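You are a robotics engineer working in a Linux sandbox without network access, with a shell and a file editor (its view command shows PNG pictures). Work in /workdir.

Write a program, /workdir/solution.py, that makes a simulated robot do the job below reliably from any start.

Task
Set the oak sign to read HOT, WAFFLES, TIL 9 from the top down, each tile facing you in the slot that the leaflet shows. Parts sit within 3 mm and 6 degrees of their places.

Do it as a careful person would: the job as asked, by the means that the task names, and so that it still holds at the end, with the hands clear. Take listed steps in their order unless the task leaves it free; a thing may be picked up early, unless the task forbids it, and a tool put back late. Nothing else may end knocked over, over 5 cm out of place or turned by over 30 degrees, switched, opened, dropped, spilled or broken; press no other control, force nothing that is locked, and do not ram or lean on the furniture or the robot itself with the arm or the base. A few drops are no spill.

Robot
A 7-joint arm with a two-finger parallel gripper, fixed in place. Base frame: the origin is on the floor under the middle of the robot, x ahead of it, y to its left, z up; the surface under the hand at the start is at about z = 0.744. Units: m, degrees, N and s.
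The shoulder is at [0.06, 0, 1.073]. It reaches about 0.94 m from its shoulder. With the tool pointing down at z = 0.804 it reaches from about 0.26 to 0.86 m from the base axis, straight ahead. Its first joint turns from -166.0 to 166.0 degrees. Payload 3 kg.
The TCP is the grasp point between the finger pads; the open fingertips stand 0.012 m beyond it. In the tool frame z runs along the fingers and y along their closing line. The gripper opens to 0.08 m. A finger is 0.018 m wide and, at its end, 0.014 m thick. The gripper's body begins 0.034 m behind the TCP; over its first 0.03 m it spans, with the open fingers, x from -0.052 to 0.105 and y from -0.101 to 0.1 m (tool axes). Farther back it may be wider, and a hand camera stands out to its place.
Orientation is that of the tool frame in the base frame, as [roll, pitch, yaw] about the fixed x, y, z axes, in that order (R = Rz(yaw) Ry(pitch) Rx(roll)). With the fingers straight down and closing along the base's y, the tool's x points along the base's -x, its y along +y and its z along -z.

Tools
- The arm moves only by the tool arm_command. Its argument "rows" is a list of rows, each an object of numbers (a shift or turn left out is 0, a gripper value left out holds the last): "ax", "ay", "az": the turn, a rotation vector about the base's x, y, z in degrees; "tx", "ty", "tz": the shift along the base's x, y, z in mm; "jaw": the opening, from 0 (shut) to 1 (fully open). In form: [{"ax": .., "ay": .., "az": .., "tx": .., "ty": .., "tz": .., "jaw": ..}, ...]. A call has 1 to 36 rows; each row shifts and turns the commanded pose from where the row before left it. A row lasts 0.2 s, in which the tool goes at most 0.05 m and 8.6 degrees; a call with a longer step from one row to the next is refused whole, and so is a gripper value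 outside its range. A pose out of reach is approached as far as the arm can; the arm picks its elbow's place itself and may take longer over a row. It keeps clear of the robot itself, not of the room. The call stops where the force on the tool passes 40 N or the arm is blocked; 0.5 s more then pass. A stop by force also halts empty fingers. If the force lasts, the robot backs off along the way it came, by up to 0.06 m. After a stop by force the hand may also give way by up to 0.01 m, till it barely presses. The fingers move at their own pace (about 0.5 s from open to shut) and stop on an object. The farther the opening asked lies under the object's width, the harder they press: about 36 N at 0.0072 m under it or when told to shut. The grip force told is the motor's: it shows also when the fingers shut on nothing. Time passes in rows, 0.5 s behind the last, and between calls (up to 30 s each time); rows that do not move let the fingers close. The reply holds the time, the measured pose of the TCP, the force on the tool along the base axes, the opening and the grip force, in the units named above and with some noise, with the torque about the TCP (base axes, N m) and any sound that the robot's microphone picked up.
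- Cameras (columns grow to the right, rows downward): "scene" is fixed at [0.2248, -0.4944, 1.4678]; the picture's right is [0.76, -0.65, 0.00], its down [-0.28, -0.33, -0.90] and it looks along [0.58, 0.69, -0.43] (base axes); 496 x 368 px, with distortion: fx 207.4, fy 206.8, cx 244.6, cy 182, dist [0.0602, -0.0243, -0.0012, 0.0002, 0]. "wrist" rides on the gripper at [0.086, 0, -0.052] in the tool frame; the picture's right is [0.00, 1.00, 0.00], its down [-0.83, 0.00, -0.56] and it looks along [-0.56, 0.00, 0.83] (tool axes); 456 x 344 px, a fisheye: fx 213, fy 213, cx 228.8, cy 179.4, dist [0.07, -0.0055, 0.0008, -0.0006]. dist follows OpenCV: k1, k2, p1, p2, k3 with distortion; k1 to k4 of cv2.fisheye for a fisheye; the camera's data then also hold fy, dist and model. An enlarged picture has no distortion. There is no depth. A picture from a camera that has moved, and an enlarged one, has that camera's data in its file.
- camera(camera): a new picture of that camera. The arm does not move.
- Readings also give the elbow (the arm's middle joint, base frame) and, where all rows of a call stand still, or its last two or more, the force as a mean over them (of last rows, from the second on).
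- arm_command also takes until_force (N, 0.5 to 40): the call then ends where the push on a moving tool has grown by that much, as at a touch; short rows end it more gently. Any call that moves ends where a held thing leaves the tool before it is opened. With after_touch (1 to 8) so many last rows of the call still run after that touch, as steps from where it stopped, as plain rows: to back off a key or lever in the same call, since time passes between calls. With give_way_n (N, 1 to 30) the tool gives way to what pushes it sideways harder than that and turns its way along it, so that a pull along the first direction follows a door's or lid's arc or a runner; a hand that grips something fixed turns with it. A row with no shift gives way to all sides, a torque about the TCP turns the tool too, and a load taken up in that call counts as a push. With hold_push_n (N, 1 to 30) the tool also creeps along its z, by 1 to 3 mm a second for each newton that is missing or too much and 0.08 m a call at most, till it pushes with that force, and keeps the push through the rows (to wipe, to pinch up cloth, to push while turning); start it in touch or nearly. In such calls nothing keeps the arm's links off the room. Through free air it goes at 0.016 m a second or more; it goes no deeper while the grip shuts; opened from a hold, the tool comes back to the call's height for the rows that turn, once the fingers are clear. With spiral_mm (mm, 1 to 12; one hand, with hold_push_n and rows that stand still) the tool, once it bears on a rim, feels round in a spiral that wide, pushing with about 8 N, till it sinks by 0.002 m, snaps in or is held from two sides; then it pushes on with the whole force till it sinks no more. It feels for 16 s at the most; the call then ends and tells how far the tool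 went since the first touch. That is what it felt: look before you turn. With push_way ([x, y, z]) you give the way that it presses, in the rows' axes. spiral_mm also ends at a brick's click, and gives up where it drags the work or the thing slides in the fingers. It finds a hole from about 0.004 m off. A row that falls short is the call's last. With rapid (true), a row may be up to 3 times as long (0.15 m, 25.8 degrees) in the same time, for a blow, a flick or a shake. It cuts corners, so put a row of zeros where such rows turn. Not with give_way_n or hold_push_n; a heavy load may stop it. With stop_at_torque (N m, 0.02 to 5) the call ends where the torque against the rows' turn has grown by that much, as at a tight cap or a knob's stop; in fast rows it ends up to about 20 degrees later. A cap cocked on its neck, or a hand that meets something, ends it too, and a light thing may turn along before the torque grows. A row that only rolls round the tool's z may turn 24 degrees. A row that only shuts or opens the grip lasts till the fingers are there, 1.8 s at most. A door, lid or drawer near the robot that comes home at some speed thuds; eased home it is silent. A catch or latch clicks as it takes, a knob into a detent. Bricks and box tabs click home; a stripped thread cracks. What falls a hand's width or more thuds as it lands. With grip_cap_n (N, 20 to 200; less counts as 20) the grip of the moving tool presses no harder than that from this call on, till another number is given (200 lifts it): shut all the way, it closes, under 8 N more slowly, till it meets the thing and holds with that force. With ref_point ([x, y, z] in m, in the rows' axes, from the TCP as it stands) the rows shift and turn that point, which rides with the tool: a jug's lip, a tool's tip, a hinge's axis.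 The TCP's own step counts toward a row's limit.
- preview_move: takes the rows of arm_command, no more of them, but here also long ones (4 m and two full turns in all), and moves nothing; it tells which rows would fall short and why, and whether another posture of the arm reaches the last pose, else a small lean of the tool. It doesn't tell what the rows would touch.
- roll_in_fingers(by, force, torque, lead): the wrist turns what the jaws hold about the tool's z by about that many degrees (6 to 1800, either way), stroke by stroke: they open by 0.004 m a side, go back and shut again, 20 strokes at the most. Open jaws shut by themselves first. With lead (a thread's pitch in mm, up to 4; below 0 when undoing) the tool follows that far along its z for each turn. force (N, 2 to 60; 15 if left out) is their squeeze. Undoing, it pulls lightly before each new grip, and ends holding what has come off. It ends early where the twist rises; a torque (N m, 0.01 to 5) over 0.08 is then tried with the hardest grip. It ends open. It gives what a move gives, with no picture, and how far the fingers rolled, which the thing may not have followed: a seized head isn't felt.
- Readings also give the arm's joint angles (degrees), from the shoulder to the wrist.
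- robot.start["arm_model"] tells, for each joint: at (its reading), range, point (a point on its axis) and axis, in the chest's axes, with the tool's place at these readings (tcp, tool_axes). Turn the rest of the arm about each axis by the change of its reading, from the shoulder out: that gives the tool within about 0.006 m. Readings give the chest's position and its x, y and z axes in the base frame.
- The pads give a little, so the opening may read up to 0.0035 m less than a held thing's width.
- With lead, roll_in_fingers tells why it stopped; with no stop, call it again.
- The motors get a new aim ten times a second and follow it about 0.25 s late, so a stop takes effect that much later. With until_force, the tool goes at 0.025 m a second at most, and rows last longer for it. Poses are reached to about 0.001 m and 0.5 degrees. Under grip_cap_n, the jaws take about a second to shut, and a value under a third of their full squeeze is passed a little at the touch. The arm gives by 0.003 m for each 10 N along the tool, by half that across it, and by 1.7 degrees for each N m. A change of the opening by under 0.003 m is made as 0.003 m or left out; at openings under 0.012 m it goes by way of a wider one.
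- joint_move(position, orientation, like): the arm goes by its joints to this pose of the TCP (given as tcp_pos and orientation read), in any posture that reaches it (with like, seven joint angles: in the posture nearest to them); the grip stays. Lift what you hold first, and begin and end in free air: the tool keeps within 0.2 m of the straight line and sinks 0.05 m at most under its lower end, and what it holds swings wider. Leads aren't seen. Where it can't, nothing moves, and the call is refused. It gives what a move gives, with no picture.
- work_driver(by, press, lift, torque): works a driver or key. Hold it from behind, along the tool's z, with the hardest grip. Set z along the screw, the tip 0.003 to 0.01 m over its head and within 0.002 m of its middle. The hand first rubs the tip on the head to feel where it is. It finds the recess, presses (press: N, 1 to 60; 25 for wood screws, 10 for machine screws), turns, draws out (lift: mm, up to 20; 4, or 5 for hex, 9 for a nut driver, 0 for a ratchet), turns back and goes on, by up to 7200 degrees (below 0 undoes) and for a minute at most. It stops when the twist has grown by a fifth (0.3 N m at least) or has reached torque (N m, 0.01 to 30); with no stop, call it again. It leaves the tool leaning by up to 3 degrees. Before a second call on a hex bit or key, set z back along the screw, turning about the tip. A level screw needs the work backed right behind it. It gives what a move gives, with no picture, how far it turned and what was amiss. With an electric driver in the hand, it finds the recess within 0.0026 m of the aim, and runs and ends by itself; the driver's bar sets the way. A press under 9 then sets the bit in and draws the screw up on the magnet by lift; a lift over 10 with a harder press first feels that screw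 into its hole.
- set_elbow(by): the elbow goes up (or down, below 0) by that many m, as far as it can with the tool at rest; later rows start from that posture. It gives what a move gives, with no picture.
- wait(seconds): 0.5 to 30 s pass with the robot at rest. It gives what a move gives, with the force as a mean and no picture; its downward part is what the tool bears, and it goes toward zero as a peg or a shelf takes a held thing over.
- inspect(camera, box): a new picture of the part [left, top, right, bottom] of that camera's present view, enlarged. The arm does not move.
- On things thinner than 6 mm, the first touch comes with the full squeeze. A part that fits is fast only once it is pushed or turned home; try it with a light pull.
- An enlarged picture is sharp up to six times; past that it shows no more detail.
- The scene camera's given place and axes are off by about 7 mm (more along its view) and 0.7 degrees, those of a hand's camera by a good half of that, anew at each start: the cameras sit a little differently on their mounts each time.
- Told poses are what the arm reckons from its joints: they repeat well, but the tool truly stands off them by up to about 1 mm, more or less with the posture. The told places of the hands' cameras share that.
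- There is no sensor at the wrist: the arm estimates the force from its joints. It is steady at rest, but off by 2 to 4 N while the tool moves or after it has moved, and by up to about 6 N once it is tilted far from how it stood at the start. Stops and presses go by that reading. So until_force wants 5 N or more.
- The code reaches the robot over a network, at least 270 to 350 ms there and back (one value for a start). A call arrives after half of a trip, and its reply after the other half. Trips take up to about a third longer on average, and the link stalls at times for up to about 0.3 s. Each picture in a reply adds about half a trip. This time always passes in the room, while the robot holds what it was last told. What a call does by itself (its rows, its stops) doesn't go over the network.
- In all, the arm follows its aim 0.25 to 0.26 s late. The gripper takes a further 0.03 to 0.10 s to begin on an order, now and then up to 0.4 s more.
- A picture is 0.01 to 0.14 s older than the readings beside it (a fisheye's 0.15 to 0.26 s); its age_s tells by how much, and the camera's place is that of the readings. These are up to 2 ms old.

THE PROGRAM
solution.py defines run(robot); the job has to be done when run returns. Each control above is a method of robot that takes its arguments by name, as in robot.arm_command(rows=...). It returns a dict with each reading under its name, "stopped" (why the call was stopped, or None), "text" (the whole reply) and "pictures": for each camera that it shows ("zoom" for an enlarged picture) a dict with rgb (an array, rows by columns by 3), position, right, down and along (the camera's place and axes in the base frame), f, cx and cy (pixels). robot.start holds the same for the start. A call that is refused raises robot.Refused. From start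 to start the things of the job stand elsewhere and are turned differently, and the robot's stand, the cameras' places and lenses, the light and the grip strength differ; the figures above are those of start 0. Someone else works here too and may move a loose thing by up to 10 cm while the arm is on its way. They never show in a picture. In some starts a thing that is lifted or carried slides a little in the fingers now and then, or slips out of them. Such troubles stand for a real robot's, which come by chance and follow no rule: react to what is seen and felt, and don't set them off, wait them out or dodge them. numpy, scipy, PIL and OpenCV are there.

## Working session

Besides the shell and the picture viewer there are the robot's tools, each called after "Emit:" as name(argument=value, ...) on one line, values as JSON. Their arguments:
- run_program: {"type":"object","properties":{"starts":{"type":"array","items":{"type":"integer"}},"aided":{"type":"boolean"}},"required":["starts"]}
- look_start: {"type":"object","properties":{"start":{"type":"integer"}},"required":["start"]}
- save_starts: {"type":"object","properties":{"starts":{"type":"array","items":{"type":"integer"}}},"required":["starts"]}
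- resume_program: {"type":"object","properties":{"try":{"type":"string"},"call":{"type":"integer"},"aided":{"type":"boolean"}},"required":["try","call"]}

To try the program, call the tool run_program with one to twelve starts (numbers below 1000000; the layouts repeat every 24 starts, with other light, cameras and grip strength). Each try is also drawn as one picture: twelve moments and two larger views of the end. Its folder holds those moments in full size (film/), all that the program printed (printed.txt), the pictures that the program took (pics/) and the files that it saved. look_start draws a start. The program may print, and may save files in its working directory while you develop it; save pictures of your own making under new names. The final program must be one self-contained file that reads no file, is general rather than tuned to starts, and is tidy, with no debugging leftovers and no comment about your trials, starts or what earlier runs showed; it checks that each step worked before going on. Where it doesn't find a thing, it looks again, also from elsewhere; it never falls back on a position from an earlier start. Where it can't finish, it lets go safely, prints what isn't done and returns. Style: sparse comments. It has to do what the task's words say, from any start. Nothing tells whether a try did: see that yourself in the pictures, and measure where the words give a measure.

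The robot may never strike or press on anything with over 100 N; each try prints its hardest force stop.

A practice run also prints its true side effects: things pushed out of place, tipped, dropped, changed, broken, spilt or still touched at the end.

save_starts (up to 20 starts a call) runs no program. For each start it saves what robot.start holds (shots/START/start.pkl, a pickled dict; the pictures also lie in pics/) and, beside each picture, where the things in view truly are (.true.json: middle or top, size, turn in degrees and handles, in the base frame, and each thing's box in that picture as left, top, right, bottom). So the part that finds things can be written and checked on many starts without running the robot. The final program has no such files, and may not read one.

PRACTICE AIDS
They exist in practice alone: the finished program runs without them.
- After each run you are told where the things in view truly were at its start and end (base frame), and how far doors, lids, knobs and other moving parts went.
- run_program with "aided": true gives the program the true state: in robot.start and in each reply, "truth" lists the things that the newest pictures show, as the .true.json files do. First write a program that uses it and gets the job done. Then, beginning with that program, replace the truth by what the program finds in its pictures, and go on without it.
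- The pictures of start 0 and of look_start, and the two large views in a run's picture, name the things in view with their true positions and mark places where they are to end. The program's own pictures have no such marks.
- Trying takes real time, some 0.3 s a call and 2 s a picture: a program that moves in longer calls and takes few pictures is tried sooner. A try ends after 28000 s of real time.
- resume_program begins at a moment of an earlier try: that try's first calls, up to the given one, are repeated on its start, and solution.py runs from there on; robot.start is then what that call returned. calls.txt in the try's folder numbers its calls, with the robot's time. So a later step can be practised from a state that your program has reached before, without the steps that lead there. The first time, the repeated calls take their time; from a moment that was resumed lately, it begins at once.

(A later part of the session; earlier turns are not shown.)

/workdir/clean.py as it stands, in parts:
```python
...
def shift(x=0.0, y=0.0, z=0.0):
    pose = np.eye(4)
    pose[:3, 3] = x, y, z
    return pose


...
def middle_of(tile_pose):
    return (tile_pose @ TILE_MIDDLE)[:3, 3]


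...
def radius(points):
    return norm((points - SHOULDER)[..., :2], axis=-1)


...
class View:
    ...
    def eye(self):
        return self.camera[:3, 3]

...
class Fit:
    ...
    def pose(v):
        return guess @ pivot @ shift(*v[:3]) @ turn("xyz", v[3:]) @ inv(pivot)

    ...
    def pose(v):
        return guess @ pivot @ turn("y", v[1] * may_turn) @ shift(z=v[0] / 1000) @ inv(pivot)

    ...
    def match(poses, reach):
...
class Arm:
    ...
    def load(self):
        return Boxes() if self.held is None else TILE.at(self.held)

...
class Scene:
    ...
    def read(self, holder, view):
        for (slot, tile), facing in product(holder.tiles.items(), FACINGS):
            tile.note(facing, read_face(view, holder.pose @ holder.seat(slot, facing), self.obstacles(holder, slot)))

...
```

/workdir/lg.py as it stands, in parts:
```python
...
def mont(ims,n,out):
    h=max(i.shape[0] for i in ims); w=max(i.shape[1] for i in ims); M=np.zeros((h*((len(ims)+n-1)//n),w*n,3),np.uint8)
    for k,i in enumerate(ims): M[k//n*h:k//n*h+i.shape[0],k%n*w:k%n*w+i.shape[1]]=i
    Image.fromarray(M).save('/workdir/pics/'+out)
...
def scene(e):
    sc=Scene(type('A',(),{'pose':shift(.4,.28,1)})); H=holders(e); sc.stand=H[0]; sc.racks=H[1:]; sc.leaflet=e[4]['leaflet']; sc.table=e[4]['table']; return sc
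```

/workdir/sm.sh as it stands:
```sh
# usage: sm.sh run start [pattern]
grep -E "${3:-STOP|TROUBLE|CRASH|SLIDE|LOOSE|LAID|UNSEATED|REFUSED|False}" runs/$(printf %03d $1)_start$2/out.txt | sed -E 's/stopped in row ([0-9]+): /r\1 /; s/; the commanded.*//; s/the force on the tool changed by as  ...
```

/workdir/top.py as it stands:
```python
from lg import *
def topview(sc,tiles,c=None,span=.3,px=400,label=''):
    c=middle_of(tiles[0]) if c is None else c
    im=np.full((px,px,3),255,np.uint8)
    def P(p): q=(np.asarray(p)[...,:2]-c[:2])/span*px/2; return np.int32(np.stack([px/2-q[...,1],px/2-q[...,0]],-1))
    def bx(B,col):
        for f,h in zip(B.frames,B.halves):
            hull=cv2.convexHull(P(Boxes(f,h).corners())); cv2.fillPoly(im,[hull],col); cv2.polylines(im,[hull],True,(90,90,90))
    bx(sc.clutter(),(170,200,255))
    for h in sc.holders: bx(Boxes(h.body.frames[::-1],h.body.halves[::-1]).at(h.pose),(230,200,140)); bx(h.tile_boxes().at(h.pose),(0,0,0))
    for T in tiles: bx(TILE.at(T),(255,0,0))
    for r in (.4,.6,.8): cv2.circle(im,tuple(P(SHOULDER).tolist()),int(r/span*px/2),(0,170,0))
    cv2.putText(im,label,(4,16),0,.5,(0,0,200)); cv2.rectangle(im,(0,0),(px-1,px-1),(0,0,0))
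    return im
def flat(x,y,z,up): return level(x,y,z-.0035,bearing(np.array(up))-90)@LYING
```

```bash
cd /workdir && cat > t15.py <<'E'
from top import *
import sys,re
def stuck(run,s):
    L=load(run,s); txt=open(f'runs/{run:03d}_start{s}/out.txt').read().split('\n'); out=[]; last=None
    for l in txt:
        m=re.match(r'\[(\d+)\] find_tile LOOSE \[(.*?)\] normal \[(.*?)\] up \[(.*?)\]',l)
        if m:
            c,nm,up=[np.array(m.group(k).split(),float) for k in (2,3,4)]; T=np.eye(4); T[:3,:3]=Rotation.from_matrix(np.c_[np.cross(nm,up)/100,nm/10,up/10]).as_matrix(); T[:3,3]=c/1000; last=(int(m.group(1)),T@shift(z=-.0295))
        if 'loose_grasp LOOSE None' in l:
            sc=scene(L[last[0]]); out.append((s,last[0],sc,last[1]))
    return out
if __name__=='__main__':
    run=int(sys.argv[1]); C=[]
    for s in map(int,sys.argv[2:]):
        prev=None
        for c in stuck(run,s):
            key=(sum(len(h.tiles) for h in c[2].racks),tuple(np.round(c[2].stand.pose[:2,3],2)),tuple(np.round(c[3][:2,3]*20)))
            if key!=prev: C.append(c)
            prev=key
    for c in C: c[2].arm=None
    pickle.dump(C,open('stuck.pkl','wb'))
    mont([topview(sc,[T],span=.3,px=300,label=f'{i}: {s} {n} r={radius(middle_of(T)):.2f} z={(middle_of(T)[2]-sc.table)*1e3:.0f}') for i,(s,n,sc,T) in enumerate(C)][:24],6,'a.png'); print(len(C))
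E
python t15.py 22 0 4 12 16 30; grep -vE "   mv|  fit |fit_slip|joint_move|stands_in" runs/022_start25/out.txt | grep -A40 "TESTDROP 9" | cut -c1-170
```

```text
17
[332] TROUBLE TESTDROP 9 [316.4 387.4 942.3]
[334] TROUBLE in insert a tile slipped out of the fingers
[340] dark_spots LOOSE [[167.6 254.3 754. ] [319.6 482.3 816.1] [143.6 550.3 754. ] [187.6 190.3 754. ] [187.6 138.3 754. ]] 0.2s
[347] find_tile LOOSE [340.7 495.7 821.9] normal [10.  -0.2  0. ] up [ -0.2 -10.    0. ] 0.49 1.5s
[353] find_tile LOOSE [155.4 590.9 778.1] normal [-8.3  5.1  2.4] up [-4.9 -8.6  1.4] 0.42 1.6s
[361] dark_spots LOOSE [[375.6 306.3 754. ] [143.6 554.3 754. ] [159.6 246.3 754. ] [ 83.6 242.3 754. ] [763.6 198.3 754. ]] 1.1s
[367] find_tile LOOSE [378.2 289.8 744.5] normal [ 0.  0. 10.] up [-7.7 -6.3  0. ] 0.67 1.7s
[373] find_tile LOOSE [158.3 580.6 769.8] normal [-6.   3.7  7.1] up [ 5.3  8.5 -0. ] 0.35 2.6s
[380] find_tile LOOSE [767.3 221.3 759.8] normal [-7.9  6.1 -0. ] up [-6.1 -7.9 -0. ] 0.25 1.4s
[388] dark_spots LOOSE [[379.6 306.3 754. ] [315.6 482.3 816. ] [331.6 378.3 816. ] [767.6 194.3 754. ]] 2.1s
[394] find_tile LOOSE [378.1 289.4 744.5] normal [ -0.  -0. -10.] up [-7.7 -6.3  0. ] 0.73 2.6s
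[394] loose_grasp LOOSE None 0.2s
[398] draw_along LOOSE DRAG [  42.     0.4    0.8 -302.7   42.1  -27. ] (364.4,274.3,763.1,99.3) (362.7,240.2,763.1,129.3) 0.0s
[405] find_tile LOOSE [378.7 289.8 744.5] normal [ -0.  -0. -10.] up [-7.8 -6.3  0. ] 0.66 1.3s
[411] dark_spots LOOSE [[378.7 306.3 754. ] [198.7 190.3 754. ] [322.7 362.3 816. ] [402.7 438.3 754. ] [334.7 414.3 816. ]] 0.1s
[417] find_tile LOOSE [377.7 289.4 744.5] normal [  0.   0. -10.] up [-7.8 -6.3 -0. ] 0.67 1.4s
[424] find_tile LOOSE [284. 353. 781.] normal [10.  -0.4  0.8] up [-0.9 -5.2  8.5] 0.48 1.2s
[428]    set_elbow raise_elbow<go<views_of 0 t=939.8 err [0.1 0.1 0.2] [0. 0. 0.] F [0.8, 1.4, -1.7] w 0.0802 J [  26   32   27  112  -22   41 -121] 
[431] find_tile LOOSE [403.6 421.  767.8] normal [ 8.1 -0.3 -5.8] up [ 0.4 10.   0.2] 0.33 1.3s
[437] find_tile LOOSE [336.4 418.6 825.9] normal [10.  -0.6  0.8] up [ -0.6 -10.    0.4] 0.48 1.1s
[445] dark_spots LOOSE [[378.7 302.3 754. ] [402.7 438.3 754. ] [194.7 -73.7 754. ] [190.7 194.3 754. ] [186.7 126.3 754. ]] 0.9s
[451] find_tile LOOSE [378.1 289.6 744.5] normal [ -0.  -0. -10.] up [-7.8 -6.3  0. ] 0.69 2.5s
[457] find_tile LOOSE [385.6 417.5 757.4] normal [-10.    0.    0.6] up [ 0.1 -9.8  1.9] 0.22 2.3s
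[465] dark_spots LOOSE [[374.7 302.3 754. ] [190.7 182.3 754. ] [190.7 130.3 754. ] [182.7 -45.7 754. ]] 2.0s
[472] dark_spots LOOSE [[ 378.7  302.3  754. ] [ 190.7  186.3  754. ] [ 322.7  354.3  816. ] [ 162.7 -109.7  754. ] [ 186.7  134.3  754. ]] 3.2s
[474]    set_elbow raise_elbow<go<views_of 0 t=1060.3 err [-0.2 -0.   0.8] [-0.1 -0.  -0. ] F [1.3, 1.4, 0.1] w 0.0802 J [ 16  -4  38 148   4  35  87] 
[479] find_tile LOOSE [336.1 356.6 821.8] normal [-10.    0.4  -0. ] up [ 0.4 10.  -0. ] 0.38 2.2s
[479] loose_grasp LOOSE None 0.2s
[483] draw_along LOOSE DRAG [  42.1    0.4    0.8 -303.    42.   -27.2] (364.3,274.5,763.1,99.1) (362.6,240.4,763.1,129.1) 0.0s
[490] find_tile LOOSE [377.9 289.2 744.5] normal [ -0.  -0. -10.] up [-7.8 -6.2  0. ] 0.64 1.3s
[497] dark_spots LOOSE [[377.6 305.7 754. ] [197.6 189.7 754. ] [321.6 361.7 816. ] [249.6 129.7 754. ] [401.6 441.7 754. ]] 0.1s
[503] find_tile LOOSE [377.  289.3 744.5] normal [  0.   0. -10.] up [-7.8 -6.3 -0. ] 0.69 1.3s
[510] find_tile LOOSE [286.  368.5 771. ] normal [10.  -0.4  0.8] up [-0.9 -7.3  6.8] 0.50 1.1s
[514]    set_elbow raise_elbow<go<views_of 0 t=1162.8 err [ 0.1 -0.3  0.1] [ 0.1  0.2 -0.1] F [0.8, 1.4, -0.3] w 0.0794 J [  29   32   24  112  -19   41 -123] 
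[517]    set_elbow raise_elbow<go<views_of 0 t=1168.2 err [ 0.4  0.  -0.1] [ 0.1 -0.2  0. ] F [-0.2, 2.0, -1.3] w 0.0794 J [  39   16   20  125   -9   39 -174] 
[518] find_tile LOOSE [367.1 281.4 741.9] normal [ 3.   2.  -9.3] up [6.  7.2 3.5] 0.19 1.1s
[526] dark_spots LOOSE [[377.6 301.7 754. ] [193.6 -74.3 754. ] [193.6 189.7 754. ] [185.6 121.7 754. ] [401.6 441.7 754. ]] 1.0s
[532] find_tile LOOSE [377.1 289.3 744.5] normal [ -0.  -0. -10.] up [-7.8 -6.3  0. ] 0.70 2.4s
[538] find_tile LOOSE [366.9 280.6 741.6] normal [ 1.1  1.2 -9.9] up [7.3 6.6 1.6] 0.32 2.3s
[546] dark_spots LOOSE [[ 373.6  301.7  754. ] [ 193.6  181.7  754. ] [ 189.6  129.7  754. ] [ 165.6 -118.3  754. ] [ 181.6  -42.3  754. ]] 2.0s
[553] dark_spots LOOSE [[ 377.6  301.7  754. ] [ 189.6  185.7  754. ] [ 321.6  357.7  815.9] [ 185.6  133.7  754. ] [ 161.6 -110.3  754. ]] 3.3s
```

View /workdir/pics/a.png

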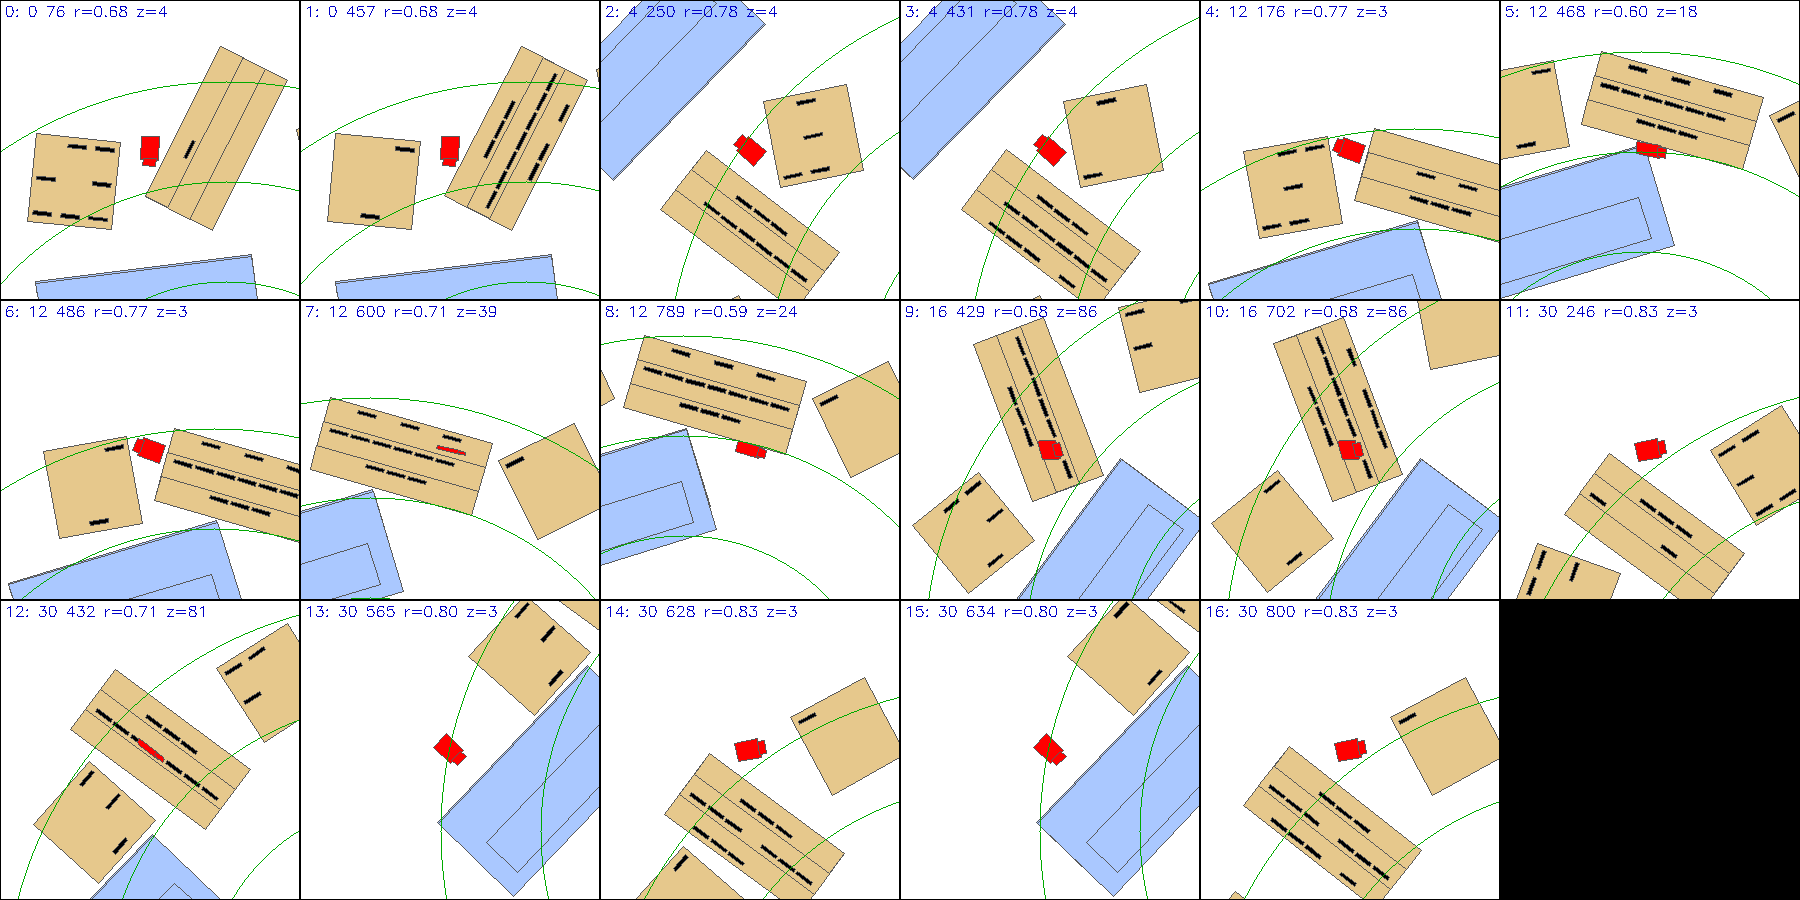

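```bash
cd /workdir && sh sm.sh 22 25 "draw_along" 200 | sed -n '1,14p;200,215p'; sh sm.sh 22 25 "DRAG" 200 | wc -l; for s in 12 16 30; do echo == $s; sh sm.sh 22 $s "mv draw_along|DRAG" 190 | head -9; done
```

```text
[396] mv draw_along<retrieve<step 12 t=863.4 err [-0.1 -0.5 2.5] [-0.1 0.1 0.2] F [0.2, 2.9, 2.8] w 0.0118 J [ 35 24 -6 147 102 50 13] STOP r12 touch
[397] mv draw_along<retrieve<step 7 t=865.7 err [ 0.3 8.2 -0.4] [ 0.9 -0.3 -0.4] F [0.3, 1.4, 22.3] w 0.0122 J [ 33 28 -10 140 69 59 12] 
[398] mv move<rise<draw_along 4 t=867.4 err [-3.1 0.2 -6.1] [-0.9 0.3 -0.1] F [-0.2, 0.2, -1.3] w 0.0118 J [ 34 18 -11 144 64 60 20] 
[398] draw_along LOOSE DRAG [ 42. 0.4 0.8 -302.7 42.1 -27. ] (364.4,274.3,763.1,99.3) (362.7,240.2,763.1,129.3) 0.0s
[481] mv draw_along<retrieve<step 12 t=1083.4 err [0.5 0.1 2.5] [ 0.1 -0. 0.1] F [0.4, 0.1, 1.9] w 0.0118 J [ 12 25 17 146 100 41 10] STOP r12 touch
[482] mv draw_along<retrieve<step 7 t=1085.6 err [-0.7 7.5 -0.3] [ 0.6 -0.3 -0.3] F [1.0, 1.0, 20.7] w 0.0118 J [ 12 27 11 141 62 50 16] 
[483] mv move<rise<draw_along 4 t=1087.2 err [-2.9 -0.2 -6.4] [-0.7 0.2 -0.2] F [0.1, 0.3, -1.3] w 0.0118 J [ 12 17 11 145 59 54 22] 
[483] draw_along LOOSE DRAG [ 42.1 0.4 0.8 -303. 42. -27.2] (364.3,274.5,763.1,99.1) (362.6,240.4,763.1,129.1) 0.0s
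[562] mv draw_along<retrieve<step 12 t=1293.3 err [-0.3 0.5 2.7] [ 0.2 0.2 -0. ] F [0.3, 2.6, 2.4] w 0.0118 J [ 11 25 18 146 100 41 10] STOP r12 touch
[563] mv draw_along<retrieve<step 7 t=1295.6 err [ 0.7 8. -0.5] [ 0.5 -0.7 0.1] F [0.8, 0.1, 22.7] w 0.0118 J [ 12 27 12 141 62 50 16] 
[564] mv move<rise<draw_along 4 t=1297.2 err [-3.1 -0.2 -6.7] [-0.8 0.3 -0.1] F [1.4, 0.1, -1.0] w 0.0118 J [ 12 17 12 145 59 54 23] 
[564] draw_along LOOSE DRAG [ 42.1 0.4 0.8 -303.3 41.8 -27.4] (363.2,274.3,763.1,98.9) (361.5,240.2,763.1,128.9) 0.0s
[639] mv draw_along<retrieve<step 12 t=1496.7 err [0.3 0.4 2.5] [ 0.1 -0. -0.1] F [0.3, 0.8, 1.6] w 0.0118 J [ 31 24 -1 147 104 48 12] STOP r12 touch
[640] mv draw_along<retrieve<step 7 t=1499.0 err [-0.8 8.2 -0.4] [ 0.4 -0.5 0.1] F [0.4, 0.6, 20.8] w 0.0118 J [ 30 27 -6 140 68 56 13] 
30
== 12
== 16
== 30
[434] mv draw_along<retrieve<step 12 t=952.9 err [ 0.4 -0.5 11.5] [ 0.2 -0. 0. ] F [-0.3, 0.1, 3.1] w 0.0119 J [47 50 4 88 -5 43 82] STOP r11 touch
[435] mv draw_along<retrieve<step 5 t=954.7 err [-0.1 2. -5. ] [ 0.1 -0. 0. ] F [0.1, 3.3, 5.8] w 0.0121 J [ 53 47 -1 93 2 40 110] 
[436] draw_along LOOSE DRAG [ 51.2 0.7 0.8 -260.1 0. -0. ] (500.9,548.8,773.0,151.2) (480.9,538.8,773.0,121.2) 0.0s
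[637] mv draw_along<retrieve<step 12 t=1404.2 err [0.1 0.6 3.3] [ 0.1 0. -0. ] F [-2.8, -2.1, 5.0] w 0.0124 J [ 62 72 25 56 -13 48 -58] 
[638] mv draw_along<retrieve<step 5 t=1406.0 err [-1.1 2.9 0.1] [ 0.2 0.1 -0.1] F [-3.8, 3.4, 10.6] w 0.0121 J [ 58 71 28 59 -15 51 -74] 
[639] draw_along LOOSE DRAG [ 78.5 0.8 0.8 -122.6 12.6 -8.1] (218.9,783.0,760.1,-44.1) (228.0,761.8,760.1,-29.1) 0.0s
```

```bash
cd /workdir && for s in 23 30 4 16; do echo == $s; sh sm.sh 22 $s "mv slide|SLIDE stand|mv move<take.*STOP|passed" 230 ; done; echo; grep -vE "   mv|  fit |fit_slip|joint_move|stands_in" runs/022_start13/out.txt | grep -A9 "TESTDROP L" | cut -c1-170
```

```text
== 23
[31] mv slide<arrange<fetch 18 t=89.6 err [-0.4 -1.4 -0.9] [ 0.1 -0.1 -0.5] F [-0.6, -1.4, -0.7] w 0.0499 J [ -4 21 7 129 -5 30 -178] 
[35] slide SLIDE stand grip [-125. 50. 100.] goal (732.7,-12.9,745.1,4.7) got (747.0,-12.8,744.6,4.1) 0.9s
[433] mv slide<arrange<<genexpr> 15 t=935.6 err [-68.2 12.9 -0.7] [ 0.1 0.6 -0.6] F [-1.0, 0.5, -0.2] w 0.0499 J [ 9 23 -6 124 5 33 -5] STOP r3 the force on the tool passed its limit at 40 N 
[437] slide SLIDE stand grip [-125. 50. 100.] goal (816.7,-24.9,745.1,4.7) got (749.0,-13.1,744.8,4.0) 0.9s
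[443] mv slide<arrange<<genexpr> 15 t=952.3 err [-62.6 12.4 -0.7] [ 0.2 0.5 -0.7] F [0.5, -0.4, -1.0] w 0.0499 J [ 8 24 -5 123 4 34 -4] STOP r4 the force on the tool passed its limit at 40 N 
[447] slide SLIDE stand grip [-125. 50. 100.] goal (816.7,-24.9,745.1,4.7) got (754.5,-13.7,744.6,3.9) 0.9s
[453] mv slide<arrange<<genexpr> 14 t=970.1 err [-33.6 7. -0.5] [ 0.1 0.6 -0.3] F [0.1, -2.3, -0.8] w 0.0499 J [ 7 28 -5 116 4 37 -5] STOP r9 the force on the tool passed its limit at 45 N 
[457] slide SLIDE stand grip [-125. 50. 100.] goal (816.7,-24.9,745.1,4.7) got (776.7,-18.4,744.3,4.3) 0.9s
[463] mv slide<arrange<<genexpr> 10 t=987.4 err [-32.4 6.4 -0.6] [ 0.2 0.5 -0.4] F [-1.3, 0.1, 0.6] w 0.0499 J [ 6 28 -4 116 3 37 -5] STOP r5 the force on the tool passed its limit at 40 N 
[467] slide SLIDE stand grip [-125. 50. 100.] goal (816.7,-24.9,745.1,4.7) got (783.6,-19.1,744.6,4.2) 0.8s
== 30
[35] mv slide<arrange<fetch 18 t=102.0 err [-2.7 1.3 -1. ] [-0.1 0.1 1.1] F [-2.9, 2.9, -2.3] w 0.05 J [ 58 26 -20 122 16 34 -28] 
[39] slide SLIDE stand grip [125. 50. 100.] goal (556.3,472.6,738.7,-127.6) got (561.7,488.3,738.4,-126.5) 0.9s
[46] mv slide<arrange<fetch 22 t=125.8 err [-0.1 -0.5 0.6] [0.1 0.2 0.5] F [-2.5, 0.5, -0.1] w 0.007 J [63 49 -9 87 10 45 72] 
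[71] mv slide<arrange<fetch 17 t=173.0 err [-0.8 -0.3 0.1] [-0. 0. -0.1] F [-1.0, 1.0, -1.3] w 0.0067 J [ 38 47 -18 93 20 43 68] 
[313] mv slide<arrange<fetch 14 t=659.8 err [-0.1 -0.4 -0.1] [-0.2 0.3 -0.2] F [-2.0, -2.5, -1.0] w 0.007 J [ 45 51 15 84 -26 51 -63] 
[602] mv slide<arrange<fetch 17 t=1330.9 err [1.1 0.3 0.8] [ 0.1 0.1 -0.3] F [-4.1, -1.7, 1.2] w 0.007 J [32 58 -6 70 7 53 82] 
[758] mv slide<arrange<<genexpr> 25 t=1684.9 err [-1.3 0.1 0.8] [0.1 0. 0.1] F [-1.0, -1.7, 2.2] w 0.007 J [57 72 7 47 19 58 93] 
[769] mv slide<arrange<<genexpr> 14 t=1704.0 err [-14.8 -55.4 -0.6] [-0.5 0.3 1.3] F [-1.3, -2.7, 0.7] w 0.05 J [ 34 28 4 118 -4 35 -14] STOP r4 the force on the tool passed its limit at 40 N 
[773] slide SLIDE stand grip [125. 50. 100.] goal (580.3,544.6,738.7,-127.6) got (562.4,491.1,737.9,-126.6) 0.9s
[779] mv slide<arrange<<genexpr> 14 t=1720.4 err [-12.4 -49.5 -0.6] [-0.4 0.2 1.2] F [-1.4, -5.1, 0.9] w 0.05 J [ 33 28 5 116 -4 36 -12] STOP r5 the force on the tool passed its limit at 40 N 
[783] slide SLIDE stand grip [125. 50. 100.] goal (580.3,544.6,738.7,-127.6) got (564.4,495.7,738.2,-126.7) 1.0s
[789] mv slide<arrange<<genexpr> 14 t=1738.4 err [ 1.4 -1.9 -2.6] [-0.1 0.1 -0.1] F [-0.6, -6.7, 2.4] w 0.05 J [ 34 34 6 107 -6 39 -8] 
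[793] slide SLIDE stand grip [125. 50. 100.] goal (580.3,544.6,738.7,-127.6) got (573.3,532.3,737.8,-128.1) 1.0s
== 4
[24] mv move<take<slide 7 t=66.0 err [ 0.1 0.4 16.7] [ 0. -0.1 -0.1] F [0.8, 0.2, 1.4] w 0.0578 J [ 70 26 -4 119 3 35 10] STOP r6 touch
[28] slide SLIDE stand grip [125. 50. 100.] goal (327.1,605.7,732.8,-126.7) got (359.6,632.0,732.7,-127.6) 0.9s
[49] mv slide<arrange<fetch 21 t=120.2 err [-1.1 0.1 0.2] [ 0.1 -0.1 0.1] F [1.2, 0.7, 0.0] w 0.0069 J [ 78 34 10 117 -11 30 -27] 
[444] mv slide<arrange<<genexpr> 21 t=943.4 err [-0.1 1. 0.6] [-0.3 -0.2 0.2] F [0.9, -0.4, -0.1] w 0.0069 J [ 80 49 8 88 -8 44 -32] 
== 16
[32] mv slide<arrange<fetch 18 t=92.8 err [-0.1 1.4 -0.5] [0.2 0.3 0.8] F [2.8, 4.3, 2.7] w 0.0526 J [ 59 41 1 94 0 46 -138] 
[36] slide SLIDE stand grip [-125. 50. 100.] goal (538.1,588.5,744.0,18.8) got (537.8,609.9,743.5,25.9) 0.9s
[42] mv slide<arrange<fetch 10 t=114.2 err [-1.3 0.9 -3.6] [0.3 0.3 0.7] F [-5.2, 4.8, 0.3] w 0.0505 J [ 57 52 -5 78 -8 38 -139] 
[46] slide SLIDE stand grip [-3.1 50. 99.6] goal (549.8,573.9,743.5,18.8) got (549.6,572.9,743.5,20.5) 0.9s
[52] mv slide<arrange<fetch 13 t=136.0 err [-0. 0.3 0.1] [-0. -0.3 -0.4] F [1.1, 0.4, 0.8] w 0.007 J [ 80 45 -7 94 7 42 -59] 
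[78] mv slide<arrange<fetch 10 t=187.9 err [-0.1 0. 0. ] [ 0.1 0. -0.2] F [-0.1, 0.0, 0.8] w 0.0064 J [ 35 48 -10 89 11 44 96] 
[482] mv slide<arrange<fetch 10 t=1074.9 err [ 0.6 -0.2 0.8] [ 0. -0. -0.1] F [0.0, -0.1, 0.3] w 0.007 J [ 34 59 -7 67 8 54 -78] 
[746] mv slide<arrange<<genexpr> 13 t=1736.0 err [1.3 0.7 0.8] [ 0.1 -0.1 -0.1] F [-1.4, -0.6, 1.7] w 0.007 J [ 67 52 6 80 -6 48 -55] 
[757] mv slide<arrange<<genexpr> 15 t=1758.0 err [ 2.3 -4.1 -1.4] [-0.3 0.4 -0.8] F [3.5, -5.3, -0.5] w 0.0528 J [59 38 -8 99 7 44 2] 
[761] slide SLIDE stand grip [-125. 50. 100.] goal (586.1,588.5,744.0,45.8) got (593.3,564.0,743.5,37.8) 1.0s

[370] TROUBLE TESTDROP L [427.4 375.4 946.6]
[371] NOTE ['heard: thud']
[372] TROUBLE in insert a tile slipped out of the fingers
[378] dark_spots LOOSE [[469.7 287.3 779.2] [213.7 215.3 759.1]] 0.1s
[385] find_tile LOOSE [460. 296. 785.] normal [ 8.8  4.7 -0. ] up [ 4.7 -8.8 -0. ] 0.77 1.7s
[385] loose_grasp LOOSE at [-8. -0.  8.] closing [-0.  -9.5  3.1] polar [ 38.9   0.5   0.8 -83.2 -38.7  -4.6] open 37 0.5s
[390] TROUBLE in put_down there is no free place for the tile
[390] TROUBLE in put_down there is no free place for the tile
[390] TROUBLE in put_down there is no free place for the tile
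[390] TROUBLE in put_down there is no free place for the tile
```

```bash
cd /workdir && sh sm.sh 22 25 "DRAG|loose_grasp LOOSE at" 200 | tail -32 | cut -c1-150 | awk 'NR%2==0 || NR>27'; python - <<'E'
from dr2 import *
L=load(22,25); prev=None
for n,e in L.items():
    if n>330 and e[3].get('truth'):
        t=[t for t in e[3]['truth'] if 'nine' in t['name']]
        if t and (prev is None or norm(np.array(t[0]['centre'])-prev)>.002): prev=np.array(t[0]['centre']); print(n,e[2][:2],prev*1000,t[0]['yaw'],t[0]['tilt'])
print(L[397][3]['text'])
E
```

```text
[911] draw_along LOOSE DRAG [ 42.2 0.4 0.8 -303.9 41.5 -27.9] (362.3,274.6,763.1,98.4) (360.6,240.3,763.1,128.4) 0.0s
[1011] draw_along LOOSE DRAG [ 42.4 0.4 0.8 -304.1 41.4 -28. ] (360.3,273.9,763.1,98.3) (358.6,239.7,763.1,128.3) 0.0s
[1167] draw_along LOOSE DRAG [ 42.8 0.4 0.8 -305.3 40.8 -28.9] (357.5,275.2,763.1,97.5) (365.7,240.9,763.1,127.5) 0.0s
[1323] draw_along LOOSE DRAG [ 43.3 0.4 0.8 -306.8 40.1 -29.9] (353.8,276.9,763.1,96.5) (342.0,242.4,763.1,126.5) 0.0s
[1427] draw_along LOOSE DRAG [ 43.7 0.4 0.8 -301.3 42.7 -26. ] (343.7,271.4,763.1,102.5) (352.2,237.8,763.1,132.5) 0.0s
[1531] draw_along LOOSE DRAG [ 44.4 0.4 0.8 -287.8 47.6 -15.3] (339.6,273.5,763.1,116.5) (336.4,246.7,763.1,101.5) 0.0s
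[1636] draw_along LOOSE DRAG [ 44.4 0.4 0.8 -288.2 47.5 -15.6] (339.5,273.4,763.1,116.2) (336.4,246.6,763.1,101.2) 0.1s
[1759] draw_along LOOSE DRAG [ 44.4 0.4 0.8 -288.2 47.5 -15.6] (339.5,273.4,763.1,116.1) (336.3,246.6,763.1,101.1) 0.1s
[1899] draw_along LOOSE DRAG [ 44.4 0.4 0.8 -303. 41.9 -27.2] (339.2,273.4,763.1,101.4) (347.7,239.6,763.1,131.4) 0.1s
[2023] draw_along LOOSE DRAG [ 44.6 0.4 0.8 -288.8 47.3 -16.1] (338.4,274.5,763.1,115.8) (335.2,247.7,763.1,100.8) 0.1s
[2175] draw_along LOOSE DRAG [ 44.6 0.4 0.8 -288.8 47.3 -16.1] (338.4,274.3,763.1,115.8) (335.3,247.5,763.1,100.8) 0.1s
[2270] loose_grasp LOOSE at [ 0. -11.9 46. ] closing [10. 0. 0.] polar [ 79.8 0.5 0.8 -238.5 -12.8 -7.8] open 50 0.3s
[2420] draw_along LOOSE DRAG [ 44.7 0.4 0.8 -303.7 41.6 -27.7] (337.6,274.4,763.1,101.0) (346.1,240.5,763.1,131.0) 0.0s
[2586] draw_along LOOSE DRAG [ 44.9 0.4 0.8 -304.9 41. -28.6] (347.7,286.2,763.1,100.0) (349.3,256.9,763.1,130.0) 0.0s
[2656] draw_along LOOSE DRAG [ 45.4 0.4 0.8 -290.4 36.6 -13.6] (335.2,278.7,763.5,115.0) (342.2,244.2,763.5,145.0) 0.0s
[2663] loose_grasp LOOSE at [-0. 10. 35.] closing [-10. -0. 0.] polar [ 42.8 0.4 0.8 -153.9 0. 0. ] open 50 0.2s
[2680] loose_grasp LOOSE at [-0. 12.8 46. ] closing [-10. 0. 0.] polar [ 50.9 0.6 0.8 -40.7 17.6 20.5] open 50 0.2s
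[2748] loose_grasp LOOSE at [ 0. 0. 51.] closing [ -0. -10. 0.] polar [78.4 0.5 0.8 3.5 0. 0. ] open 22 0.5s
331 ['move', 'rise'] [504. 256. 806.] -45.0 1
332 ['move', '_travel'] [319. 387. 912.] -79.0 6
333 ['grip', '_travel'] [371. 291. 753.] 120.0 87
334 ['grip', '_travel'] [378. 289. 744.] 129.0 90
641 ['move', 'rise'] [376. 289. 744.] 129.0 90
935 ['move', 'rise'] [374. 289. 744.] 129.0 90
1087 ['draw_along', 'retrieve'] [372. 289. 744.] 128.0 90
1166 ['draw_along', 'retrieve'] [370. 290. 744.] 127.0 90
1243 ['draw_along', 'retrieve'] [368. 291. 744.] 127.0 90
1322 ['draw_along', 'retrieve'] [362. 288. 744.] 134.0 90
1323 ['move', 'rise'] [359. 286. 744.] 134.0 90
1375 ['draw_along', 'retrieve'] [357. 287. 744.] 133.0 90
1426 ['draw_along', 'retrieve'] [355. 288. 744.] 133.0 90
1477 ['draw_along', 'retrieve'] [352. 288. 744.] 132.0 90
2419 ['draw_along', 'retrieve'] [350. 290. 744.] 131.0 90
2655 ['draw_along', 'retrieve'] [345. 269. 744.] 159.0 90
2656 ['move', 'rise'] [344. 266. 744.] 159.0 90
2668 ['move', 'rise'] [344. 266. 785.] 159.0 90
2669 ['move', 'travel'] [441. 487. 784.] -80.0 110
2671 ['set_down', 'put_down'] [442. 487. 754.] -80.0 110
2672 ['grip', 'let_go'] [441. 486. 744.] -79.0 90
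2687 ['move', 'rise'] [441. 486. 783.] -79.0 90
2688 ['move', 'travel'] [158. 489. 800.] -100.0 0
2689 ['set_down', 'put_down'] [158. 489. 770.] -100.0 0
2690 ['grip', 'let_go'] [160. 489. 770.] -99.0 3
2753 ['move', 'rise'] [161. 489. 811.] -98.0 0
2754 ['move', 'travel'] [140. 693. 827.] 148.0 0
2758 ['insert', 'put_away'] [139. 693. 794.] 148.0 0
2759 ['insert', 'put_away'] [138. 692. 778.] 148.0 0
2760 ['grip', 'let_go'] [138. 692. 776.] 148.0 0
2788 ['move', 'rise'] [138. 692. 806.] 148.0 1
2789 ['move', 'travel'] [248. 408. 833.] -92.0 7
2792 ['insert', 'put_away'] [248. 408. 795.] -92.0 7
2793 ['insert', 'put_away'] [248. 408. 783.] -92.0 7
2794 ['grip', 'let_go'] [250. 408. 778.] -92.0 1
time_s: 865.7
tcp_pos: [0.363, 0.2484, 0.7622]
orientation: [178.8, -50.5, 129.9]
ft_force: [0.3, 1.4, 22.3]
wrist_torque: [0.21, 0.15, -0.01]
width: 0.0122
grasp_force: 0.2
joint angles: [33.4, 27.7, -9.7, 139.8, 69.2, 58.6, 12.4]
elbow: [0.25, 0.1092, 1.3151]
joints allow a turn about the tool's z of: [100.0, -220.0]
chest position: [-0.0003, 0.0, 1.073]
chest axes: [[1.0, 0.0, 0.0003], [0.0, 1.0, 0.0002], [-0.0003, -0.0002, 1.0]]
```

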